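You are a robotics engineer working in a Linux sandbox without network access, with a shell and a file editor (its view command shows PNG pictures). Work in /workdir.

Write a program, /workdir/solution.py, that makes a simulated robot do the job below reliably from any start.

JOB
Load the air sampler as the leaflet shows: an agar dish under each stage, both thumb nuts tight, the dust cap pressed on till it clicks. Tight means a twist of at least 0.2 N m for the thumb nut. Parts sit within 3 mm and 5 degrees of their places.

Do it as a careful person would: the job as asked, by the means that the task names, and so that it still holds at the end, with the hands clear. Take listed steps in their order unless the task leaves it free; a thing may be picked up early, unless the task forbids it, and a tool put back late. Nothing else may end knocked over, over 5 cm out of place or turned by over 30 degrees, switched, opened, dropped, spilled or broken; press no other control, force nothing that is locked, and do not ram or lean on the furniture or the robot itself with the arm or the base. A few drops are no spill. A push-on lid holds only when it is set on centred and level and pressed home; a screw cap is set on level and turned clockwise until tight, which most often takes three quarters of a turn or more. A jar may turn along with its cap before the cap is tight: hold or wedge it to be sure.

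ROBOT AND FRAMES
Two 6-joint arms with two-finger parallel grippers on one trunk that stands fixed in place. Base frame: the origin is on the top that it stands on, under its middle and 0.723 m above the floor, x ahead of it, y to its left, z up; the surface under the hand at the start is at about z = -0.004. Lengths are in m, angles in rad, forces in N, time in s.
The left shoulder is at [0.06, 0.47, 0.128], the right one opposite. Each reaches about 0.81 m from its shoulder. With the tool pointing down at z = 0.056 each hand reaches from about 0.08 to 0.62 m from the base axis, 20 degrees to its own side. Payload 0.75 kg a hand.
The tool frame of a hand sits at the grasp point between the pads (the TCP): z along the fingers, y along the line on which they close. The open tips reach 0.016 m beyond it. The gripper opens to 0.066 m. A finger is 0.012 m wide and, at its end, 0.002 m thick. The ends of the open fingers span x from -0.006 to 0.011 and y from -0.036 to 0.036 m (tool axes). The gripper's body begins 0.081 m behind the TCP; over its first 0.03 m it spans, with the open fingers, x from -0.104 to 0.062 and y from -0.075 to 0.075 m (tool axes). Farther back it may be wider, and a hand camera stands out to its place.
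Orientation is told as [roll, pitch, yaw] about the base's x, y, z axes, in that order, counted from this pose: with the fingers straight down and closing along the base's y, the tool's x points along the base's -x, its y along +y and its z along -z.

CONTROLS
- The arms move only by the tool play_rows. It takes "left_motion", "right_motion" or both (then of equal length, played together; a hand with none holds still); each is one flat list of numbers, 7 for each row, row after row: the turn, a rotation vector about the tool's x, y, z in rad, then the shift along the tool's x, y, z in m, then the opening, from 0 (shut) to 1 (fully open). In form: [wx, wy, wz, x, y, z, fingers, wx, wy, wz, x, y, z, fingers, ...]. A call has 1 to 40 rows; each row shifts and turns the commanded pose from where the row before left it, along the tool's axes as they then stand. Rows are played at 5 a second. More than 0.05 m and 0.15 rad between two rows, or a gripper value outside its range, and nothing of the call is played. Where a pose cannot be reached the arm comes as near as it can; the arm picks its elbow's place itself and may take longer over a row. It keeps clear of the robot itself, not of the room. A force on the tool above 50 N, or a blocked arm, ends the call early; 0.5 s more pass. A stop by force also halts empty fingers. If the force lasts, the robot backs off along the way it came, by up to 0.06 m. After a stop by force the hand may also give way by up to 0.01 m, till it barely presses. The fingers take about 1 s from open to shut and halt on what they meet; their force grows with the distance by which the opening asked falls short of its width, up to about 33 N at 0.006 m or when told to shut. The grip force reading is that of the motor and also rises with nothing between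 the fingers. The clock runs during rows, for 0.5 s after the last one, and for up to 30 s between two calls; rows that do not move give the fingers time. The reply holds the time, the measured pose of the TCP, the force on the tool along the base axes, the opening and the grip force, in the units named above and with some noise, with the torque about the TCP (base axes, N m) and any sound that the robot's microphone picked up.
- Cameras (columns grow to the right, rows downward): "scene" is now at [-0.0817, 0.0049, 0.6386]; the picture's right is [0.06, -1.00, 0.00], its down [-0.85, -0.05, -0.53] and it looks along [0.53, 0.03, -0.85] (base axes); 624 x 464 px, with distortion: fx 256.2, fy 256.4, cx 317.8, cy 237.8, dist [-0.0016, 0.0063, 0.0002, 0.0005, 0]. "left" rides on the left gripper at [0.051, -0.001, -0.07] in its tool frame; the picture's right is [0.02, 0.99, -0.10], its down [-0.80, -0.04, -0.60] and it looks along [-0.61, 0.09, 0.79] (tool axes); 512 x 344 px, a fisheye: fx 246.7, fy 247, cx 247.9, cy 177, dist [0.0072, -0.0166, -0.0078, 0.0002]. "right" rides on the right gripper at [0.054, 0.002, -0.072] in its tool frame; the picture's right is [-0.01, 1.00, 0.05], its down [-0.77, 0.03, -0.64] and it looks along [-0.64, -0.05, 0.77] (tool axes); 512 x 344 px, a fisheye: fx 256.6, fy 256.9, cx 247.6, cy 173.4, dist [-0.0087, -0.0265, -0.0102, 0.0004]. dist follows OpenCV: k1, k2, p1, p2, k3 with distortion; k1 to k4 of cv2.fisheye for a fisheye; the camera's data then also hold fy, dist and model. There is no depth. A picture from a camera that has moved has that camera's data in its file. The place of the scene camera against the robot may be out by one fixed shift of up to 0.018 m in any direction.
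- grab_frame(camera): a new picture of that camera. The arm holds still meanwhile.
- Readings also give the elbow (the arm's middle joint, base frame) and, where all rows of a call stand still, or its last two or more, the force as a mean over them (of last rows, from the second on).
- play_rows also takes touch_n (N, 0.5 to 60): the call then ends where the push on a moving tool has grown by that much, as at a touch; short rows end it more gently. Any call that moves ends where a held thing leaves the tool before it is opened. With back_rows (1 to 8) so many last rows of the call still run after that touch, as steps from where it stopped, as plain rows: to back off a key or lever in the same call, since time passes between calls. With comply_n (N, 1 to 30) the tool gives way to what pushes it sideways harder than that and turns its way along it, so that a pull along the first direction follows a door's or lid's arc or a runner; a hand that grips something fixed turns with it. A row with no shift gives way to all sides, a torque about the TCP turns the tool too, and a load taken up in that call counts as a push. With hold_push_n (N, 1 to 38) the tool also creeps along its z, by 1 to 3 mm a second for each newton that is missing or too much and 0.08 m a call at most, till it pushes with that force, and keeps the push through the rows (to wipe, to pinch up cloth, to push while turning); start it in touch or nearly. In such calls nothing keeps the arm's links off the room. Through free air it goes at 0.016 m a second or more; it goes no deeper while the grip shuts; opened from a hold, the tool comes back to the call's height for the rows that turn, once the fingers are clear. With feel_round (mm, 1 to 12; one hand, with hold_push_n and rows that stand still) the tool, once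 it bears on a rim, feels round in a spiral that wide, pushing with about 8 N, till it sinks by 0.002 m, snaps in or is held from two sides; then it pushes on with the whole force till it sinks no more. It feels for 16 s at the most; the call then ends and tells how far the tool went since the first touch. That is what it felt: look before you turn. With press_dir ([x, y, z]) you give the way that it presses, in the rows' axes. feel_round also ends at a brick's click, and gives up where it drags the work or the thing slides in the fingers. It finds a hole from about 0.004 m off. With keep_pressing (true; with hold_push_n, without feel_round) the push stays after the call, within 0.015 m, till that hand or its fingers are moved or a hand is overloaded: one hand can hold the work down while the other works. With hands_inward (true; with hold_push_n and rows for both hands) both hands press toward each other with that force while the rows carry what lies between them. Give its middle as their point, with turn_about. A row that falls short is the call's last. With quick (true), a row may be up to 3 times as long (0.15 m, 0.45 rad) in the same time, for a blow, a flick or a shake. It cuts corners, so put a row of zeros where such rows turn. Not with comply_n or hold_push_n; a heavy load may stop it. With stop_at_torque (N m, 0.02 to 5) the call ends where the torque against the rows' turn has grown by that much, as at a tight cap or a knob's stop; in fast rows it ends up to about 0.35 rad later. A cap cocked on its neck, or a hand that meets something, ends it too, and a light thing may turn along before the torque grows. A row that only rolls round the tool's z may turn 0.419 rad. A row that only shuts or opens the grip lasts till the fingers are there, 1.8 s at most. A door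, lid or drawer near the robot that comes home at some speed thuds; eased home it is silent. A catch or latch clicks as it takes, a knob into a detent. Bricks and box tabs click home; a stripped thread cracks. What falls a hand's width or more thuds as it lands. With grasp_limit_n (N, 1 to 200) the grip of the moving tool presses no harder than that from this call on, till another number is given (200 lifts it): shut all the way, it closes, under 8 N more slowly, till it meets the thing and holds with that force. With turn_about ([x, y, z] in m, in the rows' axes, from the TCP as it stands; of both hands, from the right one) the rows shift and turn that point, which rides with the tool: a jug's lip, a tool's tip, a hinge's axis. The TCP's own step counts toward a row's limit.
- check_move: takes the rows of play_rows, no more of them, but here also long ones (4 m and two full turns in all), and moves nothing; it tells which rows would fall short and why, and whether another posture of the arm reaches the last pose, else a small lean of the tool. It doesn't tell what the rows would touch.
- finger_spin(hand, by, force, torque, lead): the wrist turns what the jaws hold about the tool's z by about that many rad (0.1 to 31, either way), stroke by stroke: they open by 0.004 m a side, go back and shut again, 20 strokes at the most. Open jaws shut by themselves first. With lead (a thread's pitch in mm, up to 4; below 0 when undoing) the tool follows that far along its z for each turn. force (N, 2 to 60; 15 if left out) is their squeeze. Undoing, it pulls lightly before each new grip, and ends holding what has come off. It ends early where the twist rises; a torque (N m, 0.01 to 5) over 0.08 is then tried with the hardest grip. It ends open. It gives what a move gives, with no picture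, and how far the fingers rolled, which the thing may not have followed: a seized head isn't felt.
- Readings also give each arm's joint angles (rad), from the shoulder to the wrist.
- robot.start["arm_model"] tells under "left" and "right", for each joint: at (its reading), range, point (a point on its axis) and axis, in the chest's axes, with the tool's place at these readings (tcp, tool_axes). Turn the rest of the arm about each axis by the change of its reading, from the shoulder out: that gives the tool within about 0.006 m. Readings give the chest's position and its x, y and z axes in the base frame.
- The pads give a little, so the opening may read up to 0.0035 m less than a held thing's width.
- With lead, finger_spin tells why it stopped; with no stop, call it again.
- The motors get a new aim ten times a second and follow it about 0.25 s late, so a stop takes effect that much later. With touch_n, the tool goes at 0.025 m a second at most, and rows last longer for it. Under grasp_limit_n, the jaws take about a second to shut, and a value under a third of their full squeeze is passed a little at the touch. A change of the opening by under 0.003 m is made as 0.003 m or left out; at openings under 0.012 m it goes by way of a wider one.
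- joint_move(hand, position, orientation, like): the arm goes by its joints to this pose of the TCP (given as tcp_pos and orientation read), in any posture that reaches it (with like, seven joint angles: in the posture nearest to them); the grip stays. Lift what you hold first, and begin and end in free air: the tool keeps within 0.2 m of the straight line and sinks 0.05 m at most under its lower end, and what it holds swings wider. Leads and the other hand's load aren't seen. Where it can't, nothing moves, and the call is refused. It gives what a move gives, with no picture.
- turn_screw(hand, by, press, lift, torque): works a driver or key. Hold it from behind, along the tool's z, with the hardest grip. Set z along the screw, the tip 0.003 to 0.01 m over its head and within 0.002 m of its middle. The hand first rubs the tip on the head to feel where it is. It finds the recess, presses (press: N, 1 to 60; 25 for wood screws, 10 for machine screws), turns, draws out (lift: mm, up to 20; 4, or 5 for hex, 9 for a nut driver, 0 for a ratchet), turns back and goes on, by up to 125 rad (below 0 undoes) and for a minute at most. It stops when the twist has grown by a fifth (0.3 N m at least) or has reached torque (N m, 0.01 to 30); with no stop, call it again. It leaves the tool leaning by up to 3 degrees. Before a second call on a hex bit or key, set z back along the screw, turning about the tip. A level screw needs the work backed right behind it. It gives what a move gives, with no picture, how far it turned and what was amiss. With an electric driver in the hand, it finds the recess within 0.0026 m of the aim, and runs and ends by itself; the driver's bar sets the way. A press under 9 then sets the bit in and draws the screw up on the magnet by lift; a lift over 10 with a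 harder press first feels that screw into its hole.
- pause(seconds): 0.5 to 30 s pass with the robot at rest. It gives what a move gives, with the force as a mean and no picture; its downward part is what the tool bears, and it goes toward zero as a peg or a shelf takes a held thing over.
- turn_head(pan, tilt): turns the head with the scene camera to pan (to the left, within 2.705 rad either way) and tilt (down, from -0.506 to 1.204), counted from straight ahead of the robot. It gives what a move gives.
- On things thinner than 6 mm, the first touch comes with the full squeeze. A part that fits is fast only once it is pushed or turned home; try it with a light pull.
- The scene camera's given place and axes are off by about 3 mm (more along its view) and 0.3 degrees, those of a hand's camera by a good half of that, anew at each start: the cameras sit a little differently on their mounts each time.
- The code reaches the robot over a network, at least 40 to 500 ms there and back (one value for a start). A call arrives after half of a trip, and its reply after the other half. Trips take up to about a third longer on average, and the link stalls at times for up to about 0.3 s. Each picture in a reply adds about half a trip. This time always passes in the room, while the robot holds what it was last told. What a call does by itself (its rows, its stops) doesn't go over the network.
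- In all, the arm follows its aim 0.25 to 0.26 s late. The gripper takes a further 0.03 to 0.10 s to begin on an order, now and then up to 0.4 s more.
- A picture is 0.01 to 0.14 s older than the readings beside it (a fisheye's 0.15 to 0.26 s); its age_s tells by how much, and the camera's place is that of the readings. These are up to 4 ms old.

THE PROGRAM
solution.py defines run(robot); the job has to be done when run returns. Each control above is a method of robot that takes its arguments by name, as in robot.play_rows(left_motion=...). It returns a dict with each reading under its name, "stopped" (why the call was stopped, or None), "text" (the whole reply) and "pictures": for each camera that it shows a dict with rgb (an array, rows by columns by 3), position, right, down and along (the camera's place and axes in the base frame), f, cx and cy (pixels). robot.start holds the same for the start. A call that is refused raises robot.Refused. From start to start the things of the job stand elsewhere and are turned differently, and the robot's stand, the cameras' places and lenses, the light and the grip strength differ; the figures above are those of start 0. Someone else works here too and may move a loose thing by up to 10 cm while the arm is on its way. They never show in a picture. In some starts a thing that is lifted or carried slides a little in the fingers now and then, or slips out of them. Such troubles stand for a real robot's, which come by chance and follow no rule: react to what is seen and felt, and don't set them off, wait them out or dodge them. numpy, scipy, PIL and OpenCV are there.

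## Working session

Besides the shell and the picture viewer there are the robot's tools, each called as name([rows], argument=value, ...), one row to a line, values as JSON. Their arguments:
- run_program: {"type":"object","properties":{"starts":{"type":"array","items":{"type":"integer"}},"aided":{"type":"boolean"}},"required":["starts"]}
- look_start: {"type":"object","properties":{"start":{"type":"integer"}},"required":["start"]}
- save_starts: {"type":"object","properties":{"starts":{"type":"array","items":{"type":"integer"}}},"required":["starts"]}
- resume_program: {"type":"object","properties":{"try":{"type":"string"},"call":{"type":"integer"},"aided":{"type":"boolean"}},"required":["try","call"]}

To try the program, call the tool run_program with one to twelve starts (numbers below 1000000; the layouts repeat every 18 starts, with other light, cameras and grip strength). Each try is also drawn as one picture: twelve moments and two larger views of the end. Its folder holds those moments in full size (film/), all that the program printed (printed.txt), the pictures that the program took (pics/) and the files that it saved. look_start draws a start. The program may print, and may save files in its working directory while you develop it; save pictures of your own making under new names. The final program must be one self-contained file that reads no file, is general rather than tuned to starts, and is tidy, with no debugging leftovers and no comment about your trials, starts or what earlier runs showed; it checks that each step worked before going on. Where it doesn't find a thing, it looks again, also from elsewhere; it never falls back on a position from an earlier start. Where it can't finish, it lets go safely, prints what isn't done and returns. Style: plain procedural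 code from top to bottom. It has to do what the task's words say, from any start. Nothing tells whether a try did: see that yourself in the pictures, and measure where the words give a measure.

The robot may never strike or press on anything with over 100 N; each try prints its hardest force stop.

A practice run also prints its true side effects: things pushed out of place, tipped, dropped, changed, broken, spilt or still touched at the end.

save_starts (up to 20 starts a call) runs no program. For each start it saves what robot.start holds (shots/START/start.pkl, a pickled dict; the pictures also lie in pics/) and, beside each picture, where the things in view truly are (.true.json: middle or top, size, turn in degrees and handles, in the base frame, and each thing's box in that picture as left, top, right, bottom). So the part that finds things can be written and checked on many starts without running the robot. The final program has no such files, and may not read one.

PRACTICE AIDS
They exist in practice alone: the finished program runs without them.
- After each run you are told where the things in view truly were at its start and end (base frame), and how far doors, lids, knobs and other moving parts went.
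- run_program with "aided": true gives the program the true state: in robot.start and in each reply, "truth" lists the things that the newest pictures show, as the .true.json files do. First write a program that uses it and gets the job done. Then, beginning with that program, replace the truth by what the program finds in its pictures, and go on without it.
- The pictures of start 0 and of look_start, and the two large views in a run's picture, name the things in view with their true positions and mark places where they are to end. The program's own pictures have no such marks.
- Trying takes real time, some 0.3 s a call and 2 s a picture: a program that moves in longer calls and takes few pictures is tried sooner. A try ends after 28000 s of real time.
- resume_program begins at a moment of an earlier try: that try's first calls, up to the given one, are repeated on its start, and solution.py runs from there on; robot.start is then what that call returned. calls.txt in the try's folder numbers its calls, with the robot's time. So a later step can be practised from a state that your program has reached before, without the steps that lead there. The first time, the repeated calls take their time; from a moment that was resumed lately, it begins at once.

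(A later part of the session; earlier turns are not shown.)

```bash
cd /workdir; cat src/5_motion.py src/6_steps.py dev/tail.py
```

```text
# ---------------------------------------------------------------------------------------------
# Moving the soft arms
# ---------------------------------------------------------------------------------------------

PARKED = np.array([0.1, -0.5, 1.4, 0.0, 1.7, 0.1])

# Balls (x, y, z, radius in mm, tool frame) that cover the hand; a finger's y counts from its pad.
FINGER_BALLS = np.array([[3.5 + side * x, y, z, radius] for side in (-1, 1) for x, y, z, radius in [
    (3.5, 1, 15, 2), (4.5, 3, 7, 4), (6.5, 5, -3, 6), (8.5, 9, -17, 9), (12, 15, -36, 13), (11, 22, -60, 18)]])
BODY_BALLS = np.array([[x, y, -93, 14] for x in (-20, 12) for y in range(-63, 64, 18)]
                      + [[x, y, z, 18] for x in (-90, -65) for y in (-7, 7) for z in (-104, -126)]
                      + [[-38, 0, -119, 18], [34, 0, -79, 16], [50, 0, -79, 16]]
                      + [[0, 0, z, 40] for z in (-135, -165, -200)])


def lead(arm, joints, way):
    """Where friction and weight leave each joint, counted from its aim, after a move that way."""
    torques = weight_torques(arm, joints)
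    friction = np.array([2.5, 8, 9, 4, 4, 3]) + np.array([0, 1.4, 0, 0, 0, 0]) * abs(torques)
    return 0.001 * (np.array([0, 2.8, 1.3, 0, 0, 0]) * torques - way * friction)


def synchronise(arm):
    """Make the arm's aim the pose that it is in."""
    arm.aim = arm.joints
    tool = forward(arm, arm.joints)
    try:
        take_readings(world.robot.joint_move(
            hand=arm.name, position=tool[:3, 3].tolist(),
            orientation=Rotation.from_matrix(tool[:3, :3] @ FINGERS_DOWN).as_euler("xyz").tolist()))
    except world.robot.Refused:
        take_readings(world.robot.pause(seconds=0.5))


def rows_through(arm, aims):
    rows = []
    for before, after in zip([arm.aim] + aims, aims):
        for count in range(1, 200):
            tools = forward(arm, np.linspace(before, after, count + 1))
            moves = inv(tools[:-1]) @ tools[1:]
            turns, shifts = Rotation.from_matrix(moves[:, :3, :3]).as_rotvec(), moves[:, :3, 3]
            if norm(turns, axis=1).max() < 0.148 and norm(shifts, axis=1).max() < 0.049:
                break
        rows += np.column_stack([turns, shifts, np.full(count, arm.grip)]).tolist()
    return rows


def play(arm, aims, still=1, **options):
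    """Send the aim through these joint angles; a call that is cut short is a setback."""
    rows = rows_through(arm, aims) + [[0.0] * 6 + [arm.grip]] * still
    arm.aim = aims[-1] if aims else arm.aim
    for first in range(0, len(rows), 40):
        motion = {arm.name + "_motion": np.ravel(rows[first:first + 40]).tolist()}
        reply = take_readings(world.robot.play_rows(**motion, **options))
        if reply["stopped"] or any("out of reach" in key for key in reply):
            synchronise(arm)
            raise Setback(f"the {arm.name} arm was stopped: {reply['stopped'] or 'out of reach'}")
    return reply


def follow(arm, path, afresh=False, **options):
    """Move the joints along a path, aiming ahead of it by what friction holds them back."""
    excess = 0.0 if afresh else arm.joints - arm.aim - lead(arm, arm.joints, arm.way)
    aims = []
    for before, after in zip([arm.joints, *path], path):
        way = np.where(abs(after - before) > 3e-4, np.sign(after - before), arm.way)
        excess = excess * (way == arm.way)
        if not aims and (afresh or (way != arm.way)[1:3].any()):
            aims.append(before - lead(arm, before, way) - excess)
        arm.way = way
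        aims.append(after - lead(arm, after, way) - excess)
    return play(arm, aims, **options)


def set_grip(arm, opening, **options):
    arm.grip = float(min(opening / FULL_OPENING, 1))
    return play(arm, [], still=3, **options)


def glide(arm, tool, pace=8 * MM, **options):
    """Move the tool along a straight line."""
    start = true_tool(arm)
    move = difference(tool, start)
    count = 1 + int(max(norm(move[:3]) / pace, norm(move[3:]) / 0.1))
    path = [joints_for(arm, displaced(start, move * part)) for part in np.arange(1, count + 1) / count]
    return follow(arm, np.clip(path, JOINT_LOW - 0.02, JOINT_HIGH + 0.02), **options)


def nudge(arm, goal, pivot, **options):
    """A small move that takes a frame riding on the tool to a goal, sparing the stiff joints."""
    now = true_tool(arm) @ pivot
    slopes = np.array([difference(true_tool(arm, arm.joints + 1e-5 * axis) @ pivot, now) / 1e-5
                       for axis in np.eye(6)]).T
    tolerance = spread_of(0.1 * MM, 0.7 * MM, 0.01, 0.002 if holds(arm, "bar") else 0.02)
    free = np.ones(6)
    for _ in range(3):
        weighted = slopes * free / tolerance[:, None]
        step = solve(weighted.T @ weighted + 100 * np.eye(6), weighted.T @ (difference(goal, now) / tolerance))
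        free *= (step * arm.way >= 0) | (abs(step) > [0.002, 0.007, 0.007, 0, 0, 0])
    return follow(arm, [arm.joints + step * free], **options)


def settle(arm, goal, pivot, within=0.3 * MM):
    """Nudge until the frame is over its goal."""
    for _ in range(10):
        off = difference(goal, true_tool(arm) @ pivot)
        if (norm(off[:2]) < within and abs(off[2]) < 2 * MM and norm(off[3:5]) < 0.02
                and abs(off[5]) < (0.003 if holds(arm, "bar") else 0.03)):
            return
        nudge(arm, goal, pivot)


def lower(arm, goal, pivot, beyond=0.0, press=4 * MM):
    """Go straight down to the goal, or beyond it, unless stopped; return the height over it."""
    shortfall = 0.0
    height = (true_tool(arm) @ pivot - goal)[2, 3]
    while height > 0.5 * MM - beyond and shortfall < press:
        wanted = max(height - 2.5 * MM, -beyond)
        nudge(arm, raised(goal, wanted), pivot)
        before, height = height, (true_tool(arm) @ pivot - goal)[2, 3]
        shortfall = 0.0 if before - height > 0.6 * (before - wanted) else shortfall + height - wanted
    return height


def load(arm):
    return next((part for part in world.parts if part.base == arm.name), None)


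def holds(arm, kind):
    return any(part.base == arm.name and part.kind == kind for part in world.parts)


def obstacles(but=()):
    """Upright cylinders (x, y, radius, top) that cover all that the hands must not touch."""
    found = [(0, 0, 0.06, 0.12), (-0.01, 0, 0.04, 1.0)] + world.clutter
    found += [(*arm.shoulder[:2], 0.06, 0.17) for arm in world.arms.values()]
    for thing in known_things():
        if thing.base not in world.arms and not any(thing is other for other in but):
            for solid in SHAPES[thing.kind]:
                radius = 12 if solid.square else max(solid.a, solid.b)
                xs, ys = [np.linspace(9 - half, half - 9, int(half / 9) + 1) if solid.square else [0]
                          for half in (solid.a, solid.b)]
                tops = carry(where(thing), [np.array([x, solid.y + y, solid.top]) * scale() for x in xs for y in ys])
                found += [(x, y, radius * scale()[0], z) for x, y, z in tops if solid.paint not in ("hole", "sieve")]
    return np.array(found, np.float32)


def hand_balls(opening, part=None, pivot=None):
    balls = [BODY_BALLS * MM]
    for side in (-1, 1):
        balls.append(np.column_stack([finger_points(FINGER_BALLS[:, :3], side, opening), FINGER_BALLS[:, 3] * MM]))
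    if part:
        rim = carry(pivot, np.vstack(solid_edges(SHAPES[part.kind][0]._replace(foot=0, top=1, bores=()), UP, 14))[:, :3] * scale())
        balls.append(np.column_stack([rim, np.full(len(rim), MM)]))
    return np.vstack(balls)


def clearance(arm, path, balls, cylinders):
    """For each set of joint angles, the least gap between hand or forearm and the cylinders."""
    elbow, wrist, tool = links(arm, path)
    points = np.float32(np.hstack([carry(tool, balls[:, :3]), np.linspace(elbow, wrist, 6, axis=1)]))
    radii = np.float32(np.append(balls[:, 3], np.full(6, 0.04)))
    low, high = points.min(1)[:, None] - 0.08, points.max(1)[:, None] + 0.08
    near = cylinders[((cylinders[:, [0, 1, 3]] > low).all(2) & (cylinders[:, :2] < high[..., :2]).all(2)).any(0)]
    beside = np.hypot(points[..., :1] - near[:, 0], points[..., 1:2] - near[:, 1]) - near[:, 2]
    gaps = np.maximum(beside, points[..., 2:] - near[:, 3]).min(2, initial=0.1) - radii
    return gaps.min(1), (points[..., 2] - radii).min(1) - table_height()


def travel(arm, goal):
    """Go to these joint angles along a short way that keeps clear of everything."""
    part = load(arm)
    balls = hand_balls(arm.opening, part, part and inv(true_tool(arm)) @ where(part))
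    cylinders = obstacles()
    ends = np.array([arm.joints, goal])
    errors = np.array([inverse(arm, true_tool(arm, joints)) - joints for joints in ends])
    errors = (errors + np.pi) % (2 * np.pi) - np.pi

    def trace(corners):
        corners = np.vstack([ends[0], np.clip(corners, JOINT_LOW, JOINT_HIGH), ends[1]])
        marks = np.append(0, np.cumsum(norm(np.diff(corners, axis=0) * [0.45, 0.4, 0.3, 0.2, 0.2, 0.1], axis=1)))
        along = np.linspace(0, marks[-1], 3 + int(marks[-1] / 0.02))
        path = np.column_stack([np.interp(along, marks, column) for column in corners.T])
        gaps = np.minimum(*clearance(arm, path + np.linspace(*errors, len(path)), balls, cylinders))
        tight = (np.maximum(0.035 - gaps, 0) / 0.012) ** 3 + 50 * np.maximum(lean(forward(arm, path)) - 0.7, 0)
        return SimpleNamespace(corners=corners[1:-1], path=path, gaps=gaps, excess=marks[-1] * tight.mean(),
                               cost=marks[-1] * (1 + tight.mean()))

    def lifted(joints, height):
        tool = raised(forward(arm, joints), height)
        return np.clip(inverse(arm, tool), JOINT_LOW, JOINT_HIGH)

    best = trace(np.linspace(*ends, 5)[1:-1])
    for height in (0.03, 0.08, 0.15, 0.24):
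        if best.excess > 0.05:
            tops = [lifted(joints, height) for joints in ends]
            best = min(best, trace(np.linspace(*tops, 3)), key=lambda way: way.cost)
    needed = min(0.018, best.gaps[0] - 2 * MM, best.gaps[-1] - 2 * MM)
    for attempt in range(500):
        if best.gaps.min() > needed and (best.excess < 0.05 or attempt > 40):
            break
        scatter = world.random.normal(size=(3, 6)) * (world.random.random((3, 1)) < 0.5)
        best = min(best, trace(best.corners + scatter * world.random.choice([0.04, 0.12, 0.4])),
                   key=lambda way: way.cost)
    if best.gaps.min() < min(needed - 2 * MM, 6 * MM):
        raise Setback(f"no clear way for the {arm.name} arm")
    last = len(best.path) - 1
    paces = np.clip(best.gaps / 0.022, 0.5, 2.0)
    stops = [0.0]
    while stops[-1] < last:
        pace = paces[max(int(stops[-1]) - 1, 0):int(stops[-1]) + 4].min()
        stops.append(min(stops[-1] + min(pace, 0.4 + stops[-1] / 2, 0.15 + (last - stops[-1]) / 3), last))
    follow(arm, np.column_stack([np.interp(stops[1:], np.arange(last + 1), column) for column in best.path.T]),
           afresh=True)


def park(arm):
    if abs(arm.joints - PARKED).max() > 0.1:
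        travel(arm, PARKED)


def go_to(arm, tool):
    """Take the tool to a pose, once the other arm is out of the way."""
    for other in world.arms.values():
        if other is not arm:
            park(other)
    travel(arm, np.clip(joints_for(arm, tool), JOINT_LOW, JOINT_HIGH))


# ---------------------------------------------------------------------------------------------
# Looking around
# ---------------------------------------------------------------------------------------------

def tool_turn(spin, pitch):
    """Fingers down and closing level; with a pitch they point away from their camera's side."""
    return about(2, spin) @ about(1, -pitch) @ FINGERS_DOWN


def picture(camera):
    return make_view(camera, world.robot.grab_frame(camera=camera)["pictures"][camera])


def measure_around(view, count, but=None):
    """Measure the nearest few things that stand in sight."""
    eye = camera_pose(view)[:3, 3]
    things = [thing for thing in known_things() if thing.base not in world.arms and thing is not but]
    for thing in sorted(things, key=lambda thing: norm(where(thing)[:3, 3] - eye) + (thing.kind == "cone")
                        - (thing.kind == "sampler")):
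        if count and measure(view, thing):
            count -= 1


def look(arm, part):
    """Take a picture with a hand's camera, learn from it and tell whether the part is as expected."""
    view = picture(arm.name)
    if part.base == arm.name:
        found = measure(view, part)
        measure_around(view, 5)
    else:
        measure_around(view, 4, but=part)
        found = measure(view, part)
    return view, found


def look_from_head(least):
    for arm in world.arms.values():
        park(arm)
    views = []
    for pan in (0.0, 0.5, -0.5):
        take_readings(world.robot.turn_head(pan=pan, tilt=0.95))
        views.append(picture("scene"))
        measure_around(views[-1], 8)
        search(views[-1], least)
    return views


def look_from_hand(arm, x, y, spin, least):
    go_to(arm, pose([x, y, 0.3], tool_turn(spin, 0.0)))
    view = picture(arm.name)
    put(world.fingers, arm.name, pose(), np.full(6, 1e-4))
    measure(view, world.fingers)
    measure_around(view, 12)
    search(view, least)


def take_stock():
    """Find the sampler, its parts and what else stands about, and calibrate both arms."""
    ahead, left, right = look_from_head(0.15)
    if not world.sampler.base:
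        raise Setback("the sampler was not found")
    cells = (find_clutter(ahead) + [cell for cell in find_clutter(left) if cell[1] > 0.45]
             + [cell for cell in find_clutter(right) if cell[1] < -0.45])
    world.clutter = []
    for x, y, _, top in sorted(cells, key=lambda cell: -cell[3]):
        if all(np.hypot(x - other[0], y - other[1]) > 0.022 for other in world.clutter):
            world.clutter.append((x, y, 0.02, top))
    for arm in world.arms.values():
        for x, y, spin in ((0.26, 0.14, 0.0), (0.17, 0.14, 1.3), (0.24, 0.24, -0.9)):
            look_from_hand(arm, x, -arm.side * y, arm.side * spin, 0.3)


# ---------------------------------------------------------------------------------------------
# Picking up and setting down
# ---------------------------------------------------------------------------------------------

FINGERTIP = np.array([3.5, 0.0, 16.5]) * MM
HOVER = 0.04


def grasp_of(kind):
    """How a part is held: its width there, its top and the fingertips' height over its foot, the force."""
    if kind in STAGES:
        by_collar = 60 * scale()[0] > FULL_OPENING - 2 * MM
        width, top, tips, force = (53.5, 24, 19, 30) if by_collar else (60, 24, 6, 25)
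    else:
        width, top, tips, force = {"dish": (47, 13, 5, 14), "cone": (18, 63, 41, 30), "bar": (31.5, 12, 2, 200),
                                   "nut": (26, 14, 4, 30), "cap": (24.5, 16, 5, 20)}[kind]
    return SimpleNamespace(width=width * scale()[0], top=top * scale()[2], tips=tips * scale()[2], force=force,
                           opening=min(width * scale()[0] + 0.02, FULL_OPENING))


def grasp_pose(kind, place, spin, pitch):
    turn = tool_turn(spin, pitch)
    tips = grasp_of(kind).tips + 5 * MM * abs(np.sin(pitch))
    return pose(place[:3, 3] + tips * UP - turn @ FINGERTIP, turn)


def best_spin(arm, kind, place, pitch, hover, cylinders):
    """The merit of the best way to turn the hand for a part at a place, and that turn."""
    spins = heading(place[:, 1]) + np.array([0, np.pi]) if kind == "bar" else np.arange(36) * np.pi / 18
    balls = hand_balls(grasp_of(kind).opening)
    options = [(-np.inf, 0.0)]
    for spin in spins:
        tool = grasp_pose(kind, place, spin, pitch)
        joints = np.array([inverse(arm, raised(tool, height)) for height in (0, hover)])
        room = slack(joints - world.state[arm.offsets] - world.state[arm.sag] * weight_torques(arm, joints[1]))
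        gap = clearance(arm, joints[:1], balls, cylinders)[0][0] if room > 0.01 else 0
        if gap > 4 * MM:
            options.append((-0.012 / min(gap, 0.025) - 0.03 / (min(room, 0.4) + 0.04)
                            - 0.05 * abs(joints[0, 5]), spin))
    return max(options)


def plan_transfer(part, place, arms):
    """The best arm, pitch and turns of the hand for taking a part to a place; None if there is none."""
    cylinders = obstacles(but=[part])
    beside = cylinders[norm(cylinders[:, :2] - place[:2, 3], axis=1) > 5 * MM]
    plans = []
    for arm in arms:
        for pitch in np.radians([0, 7, 14, 21, 28, -10, -20]):
            merit_to, spin_to = best_spin(arm, part.kind, place, pitch, HOVER, beside)
            if merit_to > -np.inf:
                merit, spin = best_spin(arm, part.kind, where(part), pitch, HOVER + 0.015, cylinders)
                plans.append(SimpleNamespace(arm=arm, pitch=pitch, spin_from=spin, spin_to=spin_to,
                                             merit=merit + merit_to - 2 * (pitch - 0.08) ** 2))
    return max((plan for plan in plans if plan.merit > -np.inf), key=lambda plan: plan.merit, default=None)


def lose(part, why):
    part.base = None
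    raise Setback(f"the {name_of(part.kind)} {why}")


def name_of(kind):
    return kind + " stage" if kind in STAGES else kind


def pick_up(part, plan):
    arm, grasp = plan.arm, grasp_of(part.kind)

    def target():
        spin = plan.spin_from
        if part.kind == "bar":
            spin += (heading(where(part)[:, 1]) - spin + np.pi / 2) % np.pi - np.pi / 2
        return grasp_pose(part.kind, where(part), spin, plan.pitch)

    arm.grip = grasp.opening / FULL_OPENING
    go_to(arm, raised(target(), HOVER + 0.015))
    loosen(part.index, spread_of(4 * MM, 0, 0, 0.03))
    if not look(arm, part)[1]:
        lose(part, "is not where it was")
    above = grasp.top - grasp.tips + 5 * MM
    glide(arm, raised(target(), above))
    loosen(part.index, spread_of(MM, 0, 0, 0.005))
    if not look(arm, part)[1]:
        glide(arm, raised(true_tool(arm), HOVER))
        lose(part, "is not where it was")
    tips = pose(FINGERTIP)
    snug = grasp.opening - grasp.width < 8 * MM
    settle(arm, raised(target(), above - MM) @ tips, tips, 0.4 * MM if snug else MM)
    lower(arm, target() @ tips, tips)
    set_grip(arm, 0, grasp_limit_n=grasp.force)
    held = inv(true_tool(arm)) @ where(part)
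    held[1, 3] = 0
    put(part, arm.name, held, [1.5 * MM, 0.5 * MM, 1.2 * MM, 0.015, 0.04, 0.015])
    glide(arm, raised(true_tool(arm), HOVER), afresh=True)
    check_hold(arm, part)


def check_hold(arm, part):
    """Make sure that the part is still in the fingers, and see how it sits there."""
    if abs(arm.opening + 1.5 * MM - grasp_of(part.kind).width) > 8 * MM:
        lose(part, "is not in the fingers")
    view, found = look(arm, part)
    if not found:
        loosen(part.index, [3 * MM, 0.5 * MM, 3 * MM, 0.02, 0.12, 0.02])
        found = measure(view, part)
    return inv(true_tool(arm)) @ where(part)


def seat_pose(seat):
    return where(world.sampler) @ pose(np.array(seat) * scale())


def aligned(part, place, turn):
    """The pose at a place that the part can take with the least change from a turn."""
    relative = place[:3, :3].T @ turn
    spin = np.arctan2(relative[1, 0] - relative[0, 1], relative[0, 0] + relative[1, 1])
    return place @ pose(turn=about(2, np.pi * round(spin / np.pi) if part.kind == "bar" else spin))


def bring_over(part, plan, place_now, height):
    """Carry a held part to a height over its place and line it up; return its goal and hold."""
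    arm = plan.arm
    held = inv(true_tool(arm)) @ where(part)

    def goal():
        return aligned(part, place_now(), tool_turn(plan.spin_to, plan.pitch) @ held[:3, :3])

    go_to(arm, raised(goal(), max(HOVER, height + 0.012)) @ inv(held))
    loosen(part.index, [0.7 * MM, 0.1 * MM, 0.7 * MM, 0.003, 0.02, 0.003])
    held = check_hold(arm, part)
    glide(arm, raised(goal(), height + 2 * MM) @ inv(held), pace=5 * MM)
    settle(arm, raised(goal(), height + MM), held, MM)
    held = check_hold(arm, part)
    settle(arm, raised(goal(), height), held)
    return goal(), held


def let_go(arm, part, base):
    place = where(part)
    set_grip(arm, arm.opening + 0.012)
    if base == "sampler":
        local = inv(where(world.sampler)) @ place
        put(part, base, pose(local[:3, 3] * MM / scale(), local[:3, :3]), spread_of(MM, 2 * MM, 0.04, 0.01))
    else:
        put(part, base, aligned(world.sampler, pose(place[:3, 3] * [1, 1, 0]), place[:3, :3]),
            spread_of(2 * MM, 0.1 * MM, 0.001, 0.03))
    glide(arm, raised(true_tool(arm), HOVER), pace=5 * MM, afresh=True)


def stack(part, plan, seat, entry):
    goal, held = bring_over(part, plan, lambda: seat_pose(seat), entry * scale()[2] + 3 * MM)
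    height = lower(plan.arm, goal, held, beyond=4 * MM)
    note("seat height", height * 1000)
    let_go(plan.arm, part, "sampler")
    found = look(plan.arm, part)[1]
    note("seated", found, world.state[part.index[:3]] * 1000 - seat, np.degrees(lean(where(part))))


def pass_on(part):
    """Set a part down in the middle of the table, where both arms reach it."""
    cylinders = obstacles(but=[part])
    hub = where(world.sampler)[:3, 3]
    spots = [np.array([x, y + 0.04 * np.sign(hub[1]), table_height()])
             for x in np.arange(0.1, 0.4, 0.02) for y in np.arange(-0.08, 0.09, 0.02)]

    def room(spot):
        gaps = norm(cylinders[:, :2] - spot[:2], axis=1) - cylinders[:, 2] - 0.3 * np.minimum(cylinders[:, 3], 0.2)
        return min(gaps.min(), 0.07) - 0.2 * max(norm(spot - arm.shoulder) for arm in world.arms.values())

    for spot in sorted(spots, key=room, reverse=True)[:12]:
        plan = plan_transfer(part, pose(spot), world.arms.values())
        if plan:
            pick_up(part, plan)
            goal, held = bring_over(part, plan, lambda: pose([*spot[:2], table_height()]), 4 * MM)
            lower(plan.arm, goal, held, beyond=5 * MM, press=3 * MM)
            let_go(plan.arm, part, "table")
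            return
    raise Setback(f"the {name_of(part.kind)} is out of reach")


def fetch(kind, seat):
    """Pick up a loose part of a kind with a hand that can take it to its seat."""
    for _ in range(2):
        loose = [part for part in world.parts if part.kind == kind and part.base == "table"]
        if not loose:
            raise Setback(f"no {name_of(kind)} was found")
        loose.sort(key=lambda part: norm(where(part)[:3, 3] - seat_pose(seat)[:3, 3]))
        for part in loose:
            plan = plan_transfer(part, seat_pose(seat), world.arms.values())
            if plan:
                note("plan", kind, plan.arm.name, np.degrees([plan.pitch, plan.spin_from, plan.spin_to]), plan.merit)
                pick_up(part, plan)
                return part, plan
        pass_on(loose[0])
    raise Setback(f"the {name_of(kind)} cannot be brought to its place")


def do_step(kind, seat):
    part, plan = fetch(kind, seat)
    stack(part, plan, seat, 4 if kind == "dish" else 6)


def steps():
    result = []
    for level, stage in enumerate(STAGES):
        floor = HUB_TOP + level * STAGE_STEP
        result += [("dish", (0, 0, floor + 2)), (stage, (0, 0, floor))]
    return result + [("cone", (0, 0, HUB_TOP + 6 * STAGE_STEP))]


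def work():
    while world.to_do:
        for attempt in range(3):
            try:
                if not all(part.base for part in world.parts):
                    look_from_head(0.15)
                do_step(*world.to_do[0])
                break
            except Setback as setback:
                print(setback)
        else:
            return
        world.to_do.pop(0)


def run(robot):
    set_up(robot)
    for arm in world.arms.values():
        synchronise(arm)
        follow(arm, [np.concatenate([arm.joints[:1], PARKED[1:5], arm.joints[5:]]), PARKED], afresh=True)
    take_stock()
    world.to_do = steps()
    work()
# ---- development wrapper (not part of the final program) ----
import pickle as _pickle, time as _time, traceback as _tb, zlib as _zlib, copy as _copy, os as _os
np.set_printoptions(precision=2, suppress=True, linewidth=200)
_D = SimpleNamespace(log=[], notes=[], calls=0, t=0, snaps={}, pics=0, checks={})
def note(*a):
    _D.notes.append(f'[{_D.calls} t{_D.t:.0f}] ' + ' '.join(f'{x:.2f}' if isinstance(x, (float, np.floating)) else str(x) for x in a))
def _snap():
    return _zlib.compress(_pickle.dumps({k: v for k, v in vars(world).items() if k != 'robot'}), 1)
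class _Proxy:
    def __init__(s, r): s.r = r; s.start = r.start; s.Refused = r.Refused
    def __getattr__(s, n):
        def f(**k):
            try: r = getattr(s.r, n)(**k)
            except s.Refused as e:
                _D.calls += 1; note('REFUSED', n, e); raise
            _D.calls += 1; _D.t = r.get('t', _D.t); e = {a: b for a, b in r.items() if a != 'pictures' and (a != 'text' or n != 'play_rows' or len(k) > 1)}
            e['pictures'] = {c: dict(p, rgb=cv2.imencode('.png', p['rgb'])[1]) for c, p in (r.get('pictures') or {}).items()}
            if e['pictures']: _D.snaps[_D.calls] = _snap(); _D.pics += 1
            _D.log.append((_D.calls, n, {a: (len(b) // 7 if 'motion' in a else b) for a, b in k.items()}, e, {h: (a.aim, a.way) for h, a in world.arms.items()}))
            odd = {a: b for a, b in r.items() if not a.startswith(('left_', 'right_', 'chest', 'head')) and a not in ('t', 'text', 'pictures', 'truth') and b is not None}
            if odd and n != 'check_move': note('REPLY', n, str(odd)[:300])
            if 'truth' in r: _D.truth = r['truth']
            return r
        return f
_fit = fit
def fit(view, thing):
    m = _fit(view, thing)
    if m and (thing.base != 'table' or not convincing(m, thing.kind) or m.surprise > 3.5):
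        note('   fit', view.camera, thing.kind, thing.base, 'q', m.quality, 's', m.surprise, 'n', len(m.pixels), m.change[:3] * 1e3, np.degrees(m.change[3:6]))
    return m
_nudge = nudge
def nudge(arm, goal, pivot, **o):
    a = difference(true_tool(arm) @ pivot, goal); r = _nudge(arm, goal, pivot, **o); b = difference(true_tool(arm) @ pivot, goal)
    note('      nudge', a[:3] * 1e3, '->', b[:3] * 1e3, np.degrees(b[3:]).round(1), 'F', r[arm.name + '_contact_force']); return r
_print = print
def print(*a): note('PRINT', *a); _print(f'[{_D.calls}]', *a)
_do_step = do_step
def do_step(*a):
    _D.checks[_D.calls] = _snap(); note('STEP', *a, 'cpu', _time.process_time())
    if len(world.to_do) <= globals().get('_STOP', -1): raise KeyboardInterrupt
    return _do_step(*a)
_run = run
def run(robot):
    t0 = _time.time(); p = _Proxy(robot)
    try:
        if '_RESUME' in globals():
            import base64
            vars(world).update(_pickle.loads(_zlib.decompress(base64.b64decode(_RESUME[1])))); world.robot = p; _D.calls = _RESUME[0]
            globals().get('_experiment', work)()
        else: _run(p)
    except BaseException: _print(_tb.format_exc()[-700:])
    finally:
        open('notes.txt', 'w').write('\n'.join(_D.notes) + '\n'); _pickle.dump(vars(_D), open('log.pkl', 'wb'))
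        _print('calls', _D.calls, 'pics', _D.pics, 't', _D.t, 'real', round(_time.time() - t0), 'cpu', round(_time.process_time()), 'left', len(getattr(world, 'to_do', [])))
```

```bash
cd /workdir; cat src/3_vision.py src/4_find.py
```

```text
# ---------------------------------------------------------------------------------------------
# Pictures: cameras, ray casting and the fit of a thing's outline
# ---------------------------------------------------------------------------------------------

# From RGB to brightness (given less weight, for the shading) and two colour differences.
OPPONENT = np.array([[0.3, 0.3, 0.3], [0.707, -0.707, 0.0], [0.408, 0.408, -0.816]], np.float32)


def given_pose(picture):
    left, _, right = np.linalg.svd(np.array([picture["right"], picture["down"], picture["along"]]).T)
    return pose(picture["position"], left @ right)


def distort(lens, flat):
    """Apply the lens to ideal picture coordinates (for a fisheye, angles off its axis)."""
    k = lens["dist"]
    r2 = np.minimum((flat ** 2).sum(-1, keepdims=True), 2.0 if lens["model"] == "fisheye" else 4.0)
    if lens["model"] == "fisheye":
        return flat * (1 + r2 * (k[0] + r2 * (k[1] + r2 * (k[2] + r2 * k[3]))))
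    skew = np.array([k[3], k[2]])
    return flat * (1 + r2 * (k[0] + r2 * (k[1] + r2 * k[4])) + 2 * flat @ skew[:, None]) + r2 * skew


def project(view, points):
    """Pixels of points that are given in the camera's frame."""
    flat = points[..., :2] / np.maximum(points[..., 2:], 1e-3)
    if view.lens["model"] == "fisheye":
        off_axis = norm(points[..., :2], axis=-1, keepdims=True)
        flat = unit(points[..., :2]) * np.arctan2(off_axis, points[..., 2:])
    return distort(view.lens, flat) * view.focal + view.centre


def rays(view, pixels):
    flat = wanted = (pixels - view.centre) / view.focal
    for _ in range(10):
        flat = flat + wanted - distort(view.lens, flat)
    if view.lens["model"] == "fisheye":
        angle = norm(flat, axis=-1, keepdims=True)
        return np.concatenate([unit(flat) * np.sin(angle), np.cos(angle)], -1)
    return unit(np.concatenate([flat, np.ones_like(flat[..., :1])], -1))


def sample(image, pixels):
    return cv2.remap(image, pixels.astype(np.float32), None, cv2.INTER_LINEAR)


def finger_points(corners, side, opening):
    return (corners * MM + [0, opening / 2, 0]) * [1, side, 1]


def make_view(camera, picture):
    rgb = np.asarray(picture["rgb"], np.float32)
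    view = SimpleNamespace(camera=camera, lens=picture, given=given_pose(picture), colours=rgb @ OPPONENT.T,
                           focal=np.array([picture["f"], picture["fy"]]),
                           centre=np.array([picture["cx"], picture["cy"]]), levels={})
    hue, saturation, value = cv2.split(cv2.cvtColor(cv2.GaussianBlur(rgb, (0, 0), 0.6), cv2.COLOR_RGB2HSV))
    bluish = (abs(hue - 205) < 22) & (value > 90) & (saturation * value > 22) & (saturation < 0.58)
    table = [np.median(plane[bluish]) for plane in (hue, saturation, value)] if bluish.sum() > 500 else [205, 0.3, 180]
    view.hsv = np.dstack([np.interp(hue, [0, 160, table[0], 235, 360], [0, 160, 205, 235, 360]),
                          np.interp(saturation, [0, table[1], 0.65, 1], [0, 0.3, 0.65, 1]),
                          value / table[2]]).astype(np.float32)
    tints = np.reshape(list(PAINTS.values()), (1, -1, 3, 2)).mean(-1) * [1, 1, table[2]]
    view.tints = cv2.cvtColor(np.float32(np.where(tints < 0, tints + 360, tints)), cv2.COLOR_HSV2RGB)[0] @ OPPONENT.T
    view.frame = np.zeros(rgb.shape[:2], np.float32)
    cv2.fillConvexPoly(view.frame, cv2.convexHull(cv2.findNonZero(np.uint8(value > 30))), 1)
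    view.frame = cv2.erode(view.frame, np.ones((9, 9)), borderValue=0)
    view.free = view.frame.copy()
    if camera != "scene":
        arm = world.arms[camera]
        view.joints = arm.joints = inverse(arm, view.given @ inv(arm.bracket))
        corners = np.vstack([FINGER_OUTLINE, FINGER_ROOT, FINGER_OUTLINE[:1]])
        rim = np.linspace(corners[:-1], corners[1:], 8, axis=1).reshape(-1, 3)
        for side in (-1, 1):
            points = carry(inv(camera_pose(view)) @ true_tool(arm), finger_points(rim, side, arm.opening))
            pixels = np.int32(project(view, points).round())
            cv2.fillPoly(view.free, [pixels], 0)
            cv2.polylines(view.free, [pixels], True, 0, 9)
    for arm in world.arms.values():
        let_wobble(arm)
    loosen(world.size, [0.0004, 0.0008])
    return view


def likeness(view, paint):
    """How well each pixel goes with a paint, from 0 to 1."""
    if paint == "hole":
        return np.clip(cv2.morphologyEx(view.hsv[..., 2], cv2.MORPH_BLACKHAT, np.ones((15, 15))) / 0.3, 0, 1)
    low, high = np.reshape(PAINTS[paint], (3, 2)).T
    off = view.hsv - (low + high) / 2
    off[..., 0] = (off[..., 0] + 180) % 360 - 180
    beyond = (abs(off) - (high - low) / 2) / [5, 0.08, 0.1]
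    return np.clip(1 - beyond, 0, 1).prod(-1).astype(np.float32)


def through_round(eye, ways, radius, flare=0.0):
    """Where rays enter and leave an endless upright cylinder or cone (radius at the eye's height)."""
    growth = flare * ways[:, 2]
    a = (ways[:, :2] ** 2).sum(1) - growth ** 2 + 1e-12
    b = ways[:, :2] @ eye[:2] - radius * growth
    square = b * b - a * (eye[:2] @ eye[:2] - radius ** 2)
    root = np.sqrt(np.maximum(square, 0))
    enter = np.where((a < 0) & (growth < 0), -np.inf, (-b - root) / a)
    leave = np.where((a < 0) & (growth > 0), np.inf, (-b + root) / a)
    return np.where(square > 0, enter, np.inf), leave


def first_hit(solid, eye, ways):
    eye = eye - [0, solid.y, 0]
    corners = np.array([[-solid.a, -solid.b, solid.foot], [solid.a, solid.b, solid.top]])
    near, far = np.sort((corners[:, None] - eye) / (ways + 1e-12), axis=0)
    if solid.square:
        enter, leave = near.max(1), far.min(1)
    else:
        flare = (solid.b - solid.a) / (solid.top - solid.foot)
        enter, leave = through_round(eye, ways, solid.a + flare * (eye[2] - solid.foot), flare)
        enter, leave = np.maximum(enter, near[:, 2]), np.minimum(leave, far[:, 2])
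    for y, radius in solid.bores:
        into, out = through_round(eye - [0, y, 0], ways, radius)
        enter = np.where((into < enter) & (enter < out), out, enter)
    return np.where((enter > 0) & (enter < leave), enter, np.inf)


def known_things():
    return [thing for thing in [world.sampler] + world.parts if thing.base]


def cast(view, pixels, things):
    """The distance and the paint that these things would show at the pixels."""
    camera = camera_pose(view)
    ways = rays(view, pixels.reshape(-1, 2)) @ camera[:3, :3].T
    depth, paint = np.full(len(ways), np.inf), np.full(len(ways), PAINT["table"])
    for thing in things:
        place = where(thing)
        eye, local = (camera[:3, 3] - place[:3, 3]) @ place[:3, :3] / scale(), ways @ place[:3, :3] / scale()
        extent = max(np.hypot(abs(s.y) + np.hypot(s.a, s.b), s.top) for s in SHAPES[thing.kind])
        if eye @ eye - ((unit(local) @ eye) ** 2).max(initial=0) < extent ** 2:
            for solid in SHAPES[thing.kind]:
                hit = first_hit(solid, eye, local)
                paint[hit < depth] = PAINT[solid.paint]
                depth = np.minimum(depth, hit)
    return depth.reshape(pixels.shape[:-1]), paint.reshape(pixels.shape[:-1])


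def line_edge(start, end, spacing):
    """An edge is given as rows of a point and the edge's direction there."""
    count = int(np.clip(norm(end - start) / spacing, 0, 24))
    points = start + np.outer((np.arange(count) + 0.5) / max(count, 1), end - start)
    return np.hstack([points, np.tile(unit(end - start), (count, 1))])


def circle_edge(y, z, radius, spacing):
    count = int(np.clip(2 * np.pi * radius / spacing, 10, 90))
    turns = about(2, np.arange(count) * 2 * np.pi / count)
    return np.hstack([radius * turns[:, :, 0] + [0, y, z], turns[:, :, 1]])


def solid_edges(solid, eye, spacing):
    levels = [(solid.top, solid.b), (solid.foot, solid.a)][:2 if solid.top - solid.foot > 1 else 1]
    edges = [circle_edge(solid.y + y, z, radius, spacing) for y, radius in solid.bores for z, _ in levels]
    if solid.square:
        corners = np.array([[1, 1, 0], [1, -1, 0], [-1, -1, 0], [-1, 1, 0]]) * [solid.a, solid.b, 0.0]
        for corner, following in zip(corners, np.roll(corners, 1, axis=0)):
            edges += [line_edge(corner + UP * z, following + UP * z, spacing) for z, _ in levels]
            edges.append(line_edge(corner + UP * solid.foot, corner + UP * solid.top, spacing))
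        return edges
    edges += [circle_edge(solid.y, z, radius, spacing) for z, radius in levels]
    eye = eye - [0, solid.y, 0]
    at_eye = solid.a + (solid.b - solid.a) * (eye[2] - solid.foot) / (solid.top - solid.foot)
    if abs(at_eye) < norm(eye[:2]):
        for side in (-1, 1):
            out = about(2, heading(eye) + side * np.arccos(at_eye / norm(eye[:2])))[:, 0]
            edges.append(line_edge(out * solid.a + [0, solid.y, solid.foot],
                                   out * solid.b + [0, solid.y, solid.top], spacing))
    return edges


def normals_of(view, seen, edges):
    pixels = project(view, carry(seen, edges[:, :3]))
    along = unit(project(view, carry(seen, edges[:, :3] + 1e-5 * unit(edges[:, 3:]))) - pixels)
    return pixels, along[:, ::-1] * [1, -1]


def outline(view, thing, seen):
    """The thing's edges that are in sight and part two paints, and the colour step across each."""
    if thing.kind == "fingers":
        edges = []
        for side in (-1, 1):
            corners = finger_points(FINGER_OUTLINE, side, world.arms[view.camera].opening)[::side]
            edges += [line_edge(a, b, 1.2 * MM) for a, b in zip(corners[:-1], corners[1:])]
        edges = np.vstack(edges)
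        edges = edges[sample(view.frame, normals_of(view, seen, edges)[0][None])[0] > 0.99]
        return edges, np.tile([60.0, 0, 0], (len(edges), 1))
    eye = inv(seen)[:3, 3] / scale()
    edges = []
    for solid in SHAPES[thing.kind]:
        if solid.paint != "clear":
            edges += solid_edges(solid, eye, 3 * norm(eye - [0, solid.y, solid.top]) / view.focal[0])
    edges = np.vstack(edges) * np.tile(scale(), 2)
    pixels, normals = normals_of(view, seen, edges)
    depth, paint = cast(view, pixels + np.multiply.outer([0, -0.5, 0.5], normals), known_things())
    shown = ((depth[0] > norm(carry(seen, edges[:, :3]), axis=1) - MM) & (paint[1] != paint[2])
             & (sample(view.free, pixels[None])[0] > 0.99))
    return edges[shown], (view.tints[paint[2]] - view.tints[paint[1]])[shown]


def likely_shifts(view, pixels, normals, steps, doubt):
    """Scores and shifts in the picture, within the doubt, at which the outline meets most edges."""
    reach = int(np.clip(3.5 * np.sqrt(np.linalg.eigvalsh(doubt)[-1]), 2, 60))
    stride = 1 + reach // 25
    axis = np.arange(-reach, reach + 1, stride)
    shifts = np.stack(np.meshgrid(axis, axis), -1)
    score = np.zeros(shifts.shape[:2], np.float32)
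    some = slice(None, None, 1 + len(pixels) // 120)
    for pixel, normal, step in zip(pixels[some], normals[some], steps[some]):
        across = (0.5 + stride) * normal
        rise = sample(view.colours, pixel + across + shifts) - sample(view.colours, pixel - across + shifts)
        score += np.clip(rise @ unit(step) / (0.5 * norm(step) + 5), -0.3, 1) / len(pixels[some])
    score -= 0.01 * (shifts @ inv(doubt + np.eye(2)) * shifts).sum(-1)
    peaks = (score >= cv2.dilate(score, np.ones((5, 5)))) & (score >= score.max() - 0.15)
    return zip(score[peaks], shifts[peaks])


def first_guesses(view, seen, edges, steps, prior):
    """Where to begin the fit: a search over shifts and over the most doubtful change of shape."""
    pixels, normals = normals_of(view, seen, edges)
    slopes = pixel_slopes(view, seen, edges)
    drift, across = slopes.mean(0), (slopes * normals[..., None]).sum(1)
    doubt = drift @ prior @ drift.T
    by_shift = prior @ drift.T @ inv(doubt + 0.3 * np.eye(2))
    coupled = across @ (prior - by_shift @ drift @ prior)
    spreads = np.sqrt(abs((coupled * across).sum(1)))
    count = int(min(spreads.max() / 1.8, 5))
    guesses = []
    for multiple in np.arange(-count, count + 1) * 2.5 / (count + 0.5):
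        change = multiple * coupled[spreads.argmax()] / spreads.max()
        for score, shift in likely_shifts(view, pixels + slopes @ change, normals, steps, doubt):
            guesses.append((score - 0.003 * multiple ** 2, change + by_shift @ shift))
    guesses.sort(key=lambda guess: -guess[0])
    return [change for score, change in guesses[:3] if score > guesses[0][0] - 0.15]


def nearest_edges(view, pixels, normals, steps, reach):
    """For each outline point, the distance along its normal to a like edge, and its clearness."""
    offsets = np.arange(-reach - 1.5, reach + 1.6, 0.5)
    line = pixels[:, None] + offsets[:, None] * normals[:, None]
    along = normals[:, None, ::-1] * [1, -1]
    profile = sum(sample(view.colours, line + k * along) for k in (-1, 0, 1)) / 3
    profile = (profile * unit(steps)[:, None]).sum(-1)
    rise = (profile[:, 4:] + profile[:, 3:-1] - profile[:, 1:-3] - profile[:, :-4]) / 3
    offsets, before, here, after = offsets[3:-3], rise[:, :-2], rise[:, 1:-1], rise[:, 2:]
    peaks = np.maximum(here, 0) * (here >= before) * (here > after)
    best = np.arange(len(pixels)), (peaks * np.exp(-(offsets / reach) ** 2)).argmax(1)
    fine = (after - before)[best] / np.maximum((2 * here - before - after)[best], 1e-6) / 4
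    clearness = np.clip((peaks[best] - 1.5) / (0.08 * norm(steps, axis=1) + 1.5), 0, 1)
    return offsets[best[1]] + np.clip(fine, -0.5, 0.5), clearness


def pixel_slopes(view, seen, edges):
    """How the edges' pixels move with the thing's shift, turn, width and height."""
    points = carry(seen, edges[:, :3])
    moves = [np.tile(axis, (len(edges), 1)) for axis in np.eye(3)]
    moves += [np.cross(axis, points - seen[:3, 3]) for axis in np.eye(3)]
    moves += [edges[:, :3] * grown @ seen[:3, :3].T for grown in ([1, 1, 0], [0, 0, 1])]
    return np.moveaxis(project(view, points + 1e-6 * np.array(moves)) - project(view, points), 0, -1) / 1e-6


def refine(view, seen, edges, steps, prior, change):
    """Pull the outline onto the picture's edges by robust least squares."""
    firmness = inv(prior)
    for reach in (6, 4, 3, 2, 2):
        now, grown = displaced(seen, change), edges * np.exp(change[[6, 6, 7, 6, 6, 7]])
        pixels, normals = normals_of(view, now, grown)
        slopes = (pixel_slopes(view, now, grown) * normals[..., None]).sum(1)
        offsets, clearness = nearest_edges(view, pixels, normals, steps, reach)
        step = np.zeros(8)
        for tolerance in np.geomspace(reach, 0.4 * reach, 5):
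            weights = clearness / (1 + ((offsets - slopes @ step) / tolerance) ** 2) ** 2
            information = slopes.T @ (slopes * weights[:, None]) * min(3, 150 / len(edges))
            pull = slopes.T @ (weights * offsets) * min(3, 150 / len(edges))
            step = solve(information + firmness, pull - firmness @ change)
        change = change + step
    quality = np.mean(clearness * (abs(offsets - slopes @ step) < 1))
    return SimpleNamespace(change=change, prior=prior, information=information, quality=quality,
                           pull=(information + firmness) @ change,
                           surprise=np.sqrt(change @ firmness @ change), pixels=pixels)


def fit(view, thing):
    """Fit a thing's outline near its expected place; None if too little of it is in sight."""
    seen = inv(camera_pose(view)) @ where(thing)
    edges, steps = outline(view, thing, seen)
    if len(edges) < 10:
        return None
    seen, slopes = expectation(view, thing)
    pixels = project(view, carry(seen, edges[:, :3]))
    middle = carry(seen, edges[:, :3]).mean(0)
    blur = 0.2 / norm(pixels.std(0)) + 5 / norm(pixels.std(0)) ** 2
    floor = np.diag(np.square([0.001 * norm(middle)] * 3 + [min(2 * blur, 0.1)] * 3 + [min(blur, 0.12), min(3 * blur, 0.15)]))
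    floor *= 0.01 if thing.kind == "fingers" else 1
    prior = floor + slopes @ world.doubt @ slopes.T
    matches = []
    for change in first_guesses(view, seen, edges, steps, prior):
        match = refine(view, seen, edges, steps, prior, change)
        if abs(match.pixels - pixels).max() > 2.5:
            anew = outline_after(view, thing, slopes, match)
            match = refine(view, seen, *anew, prior, match.change) if len(anew[0]) >= 10 else match
        match.slopes, match.floor = slopes, floor
        matches.append(match)
    return max(matches, key=lambda match: match.quality - 0.005 * match.surprise ** 2)


def outline_after(view, thing, slopes, match):
    """The outline as it would be if the match were believed, at the present size."""
    state, size = world.state, scale()
    world.state = state + world.doubt @ slopes.T @ solve(match.prior, match.change)
    edges, steps = outline(view, thing, inv(camera_pose(view)) @ where(thing))
    if thing.kind != "fingers":
        edges = edges * np.tile(size / scale(), 2)
    world.state = state
    return edges, steps


def convincing(match, kind):
    least = {"cone": 0.3, "sampler": 0.45}.get(kind, 0.6)
    return bool(match and match.quality > least and match.surprise < 5.5)


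def measure(view, thing):
    """Update the estimate from a thing's outline: True if seen, False if missing, None if hidden."""
    match = fit(view, thing)
    if convincing(match, thing.kind):
        believe(match)
    return match and convincing(match, thing.kind)


# ---------------------------------------------------------------------------------------------
# Finding things on the table
# ---------------------------------------------------------------------------------------------

CELL = 2.5 * MM
TABLE_GRID = np.stack(np.meshgrid(np.arange(-0.12, 0.8, CELL), np.arange(-0.8, 0.8, CELL), 0.0,
                                  indexing="ij"), -1)[:, :, 0].astype(np.float32)


def laid_flat(view, image, height):
    """An image as seen from straight above, true to scale at a height over the table."""
    level = round(height / (4 * MM))
    if level not in view.levels:
        seen = inv(camera_pose(view)) @ pose(UP * (table_height() + level * 4 * MM))
        view.levels[level] = project(view, carry(seen, TABLE_GRID)).astype(np.float32)
    return sample(image, view.levels[level])


def share(image, stencil):
    return cv2.filter2D(image, -1, np.float32(stencil) / stencil.sum())


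def unexplained(view):
    """The pixels that show neither a finger nor a known thing."""
    spare = view.free.copy()
    for thing in known_things():
        seen = inv(camera_pose(view)) @ where(thing)
        for solid in SHAPES[thing.kind]:
            points = carry(seen, np.vstack(solid_edges(solid, UP, 4.0))[:, :3] * scale())
            if points[:, 2].min() > 0:
                hull = cv2.convexHull(np.int32(project(view, points).round().clip(-9999, 9999)))
                cv2.fillConvexPoly(spare, hull, 0)
                cv2.polylines(spare, [hull], True, 0, 2)
    return spare


def plan_view(kind, spin):
    """The stencil and the height of each telling paint of a thing, as seen from above."""
    solids = [solid for solid in SHAPES[kind] if solid.paint != "rod"]
    half = int(max(np.hypot(solid.a, solid.b) for solid in solids) * scale()[0] / CELL) + 10
    cells = np.moveaxis(np.mgrid[-half:half + 1, -half:half + 1, :1], 0, -1).reshape(-1, 3)
    eye = 1e5 * UP
    ways = unit(cells * CELL / scale() @ about(2, spin) - eye)
    hits = np.array([first_hit(solid, eye, ways) for solid in solids]).reshape(-1, 2 * half + 1, 2 * half + 1)
    paints = np.where(np.isfinite(hits.min(0)), np.array([s.paint for s in solids])[hits.argmin(0)], "")
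    return [(paint, paints == paint, (eye[2] - hits.min(0)[paints == paint].mean()) * scale()[2])
            for paint in dict.fromkeys(solid.paint for solid in solids) if (paints == paint).sum() > 12]


def candidates(view, kind, count):
    """The poses on the table at which the picture's colours go best with a kind of thing."""
    spare = unexplained(view)
    table = laid_flat(view, likeness(view, "table") * spare, 0)
    ground = laid_flat(view, spare if kind == "bar" else spare * (1 - likeness(view, "black")), 0)
    spins = np.arange(-np.pi / 2, np.pi / 2, np.pi / 24) if SHAPES[kind][0].square else [0.0]
    flats, scores = {}, []
    for spin in spins:
        areas = plan_view(kind, spin)
        gap = cv2.distanceTransform(1 - np.uint8(sum(stencil for _, stencil, _ in areas)), cv2.DIST_L2, 3)
        around = (gap > 3.5) & (gap < 9)
        score = np.minimum(share(table, around) / (share(ground, around) + 0.05), 1) ** 2
        for paint, stencil, height in areas:
            if paint not in flats:
                flats[paint] = cv2.dilate(laid_flat(view, likeness(view, paint) * spare, height), None)
            score = score * share(flats[paint], stencil)
        scores.append(score)
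    best = cv2.GaussianBlur(np.max(scores, axis=0), (0, 0), 0.8)
    rows, columns = np.nonzero((best >= cv2.dilate(best, np.ones((15, 15)))) & (best > 0.05))
    order = np.argsort(-best[rows, columns])[:count]
    return [(best[i, j], pose(TABLE_GRID[i, j], about(2, spins[np.argmax([s[i, j] for s in scores])])))
            for i, j in zip(rows[order], columns[order])]


def hue_of(view, stage):
    ring = carry(where(stage), circle_edge(0, STAGE_STEP, 28, 2)[:, :3] * scale())
    pixels = project(view, carry(inv(camera_pose(view)), ring))[None].round()
    hue, saturation, _ = sample(view.hsv, pixels)[0].T
    weights = sample(likeness(view, stage.kind), pixels)[0] * saturation ** 2 + 1e-9
    return np.average((hue + 180) % 360 - 180, weights=weights)


def search(view, least):
    """Look all over a picture for the things whose place is not known."""
    for kind in ["sampler"] + STAGES + ["dish", "bar", "cap", "nut", "cone"]:
        missing = [thing for thing in [world.sampler] + world.parts if thing.kind == kind and not thing.base]
        for score, place in candidates(view, kind, len(missing) + 3) if missing else []:
            mistaken = any(kind == other and norm(place[:2, 3] - at) < 0.012 for other, at in world.mistakes)
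            if missing and score > least and not mistaken:
                put(missing[0], "table", place, spread_of(5 * MM, 0.1 * MM, 0.001, 0.06))
                match = fit(view, missing[0])
                if convincing(match, kind):
                    loosen(missing[0].index[:2], 0.1)
                    believe(match)
                    missing[0].hue = hue_of(view, missing[0]) if kind in STAGES else None
                    missing.pop(0)
                else:
                    missing[0].base = None
    # The light shifts all hues alike, so red and orange are told apart by comparing the two.
    alike = [part for part in world.parts if part.kind in ("red", "orange") and part.base == "table"]
    if len(alike) == 2:
        alike.sort(key=lambda part: part.hue)
        alike[0].kind, alike[1].kind = "red", "orange"


def find_clutter(view):
    """Upright cylinders (x, y, radius, top) that cover whatever else stands on the table."""
    smooth = cv2.GaussianBlur(view.colours, (0, 0), 1.2)
    edgy = norm(cv2.morphologyEx(smooth, cv2.MORPH_GRADIENT, np.ones((3, 3))), axis=2) > 0.04 * smooth[..., 0]
    known = cv2.dilate(view.free - unexplained(view), np.ones((9, 9))) > 0
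    plain = cv2.erode(np.uint8((likeness(view, "table") > 0.3) & ~edgy | known), None)
    _, regions, stats, _ = cv2.connectedComponentsWithStats(plain, connectivity=4)
    bare = np.uint8(regions == 1 + stats[1:, cv2.CC_STAT_AREA].argmax())
    table = cv2.erode(cv2.fillConvexPoly(0 * bare, cv2.convexHull(cv2.findNonZero(bare)), 1), np.ones((5, 5)))
    covered = np.float32(1 - cv2.erode(cv2.dilate(bare, np.ones((9, 9))), np.ones((5, 5))))
    feet = TABLE_GRID[::6, ::6].reshape(-1, 3) + UP * table_height()
    camera = camera_pose(view)
    heights = np.arange(0, 0.34, 0.01)
    columns = project(view, carry(inv(camera), feet[:, None] + heights[:, None] * UP))
    tops = 0.01 * np.cumprod(sample(1 - covered, columns) < 0.5, axis=1).sum(1)
    nearer = project(view, carry(inv(camera), feet + 0.09 * unit((camera[:3, 3] - feet) * [1, 1, 0])))
    robot = cv2.dilate(likeness(view, "black"), np.ones((9, 9)))
    stands = ((tops > 0.085) & (sample(table, columns)[:, 0] > 0) & (sample(covered, nearer[None])[0] < 0.5)
              & ((sample(robot, columns)[:, :6].mean(1) < 0.5) | (feet[:, 0] > 0.24)))
    return [(x, y, 0.012, z + top) for (x, y, z), top in zip(feet[stands], tops[stands]) if np.hypot(x, y) > 0.1]
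```

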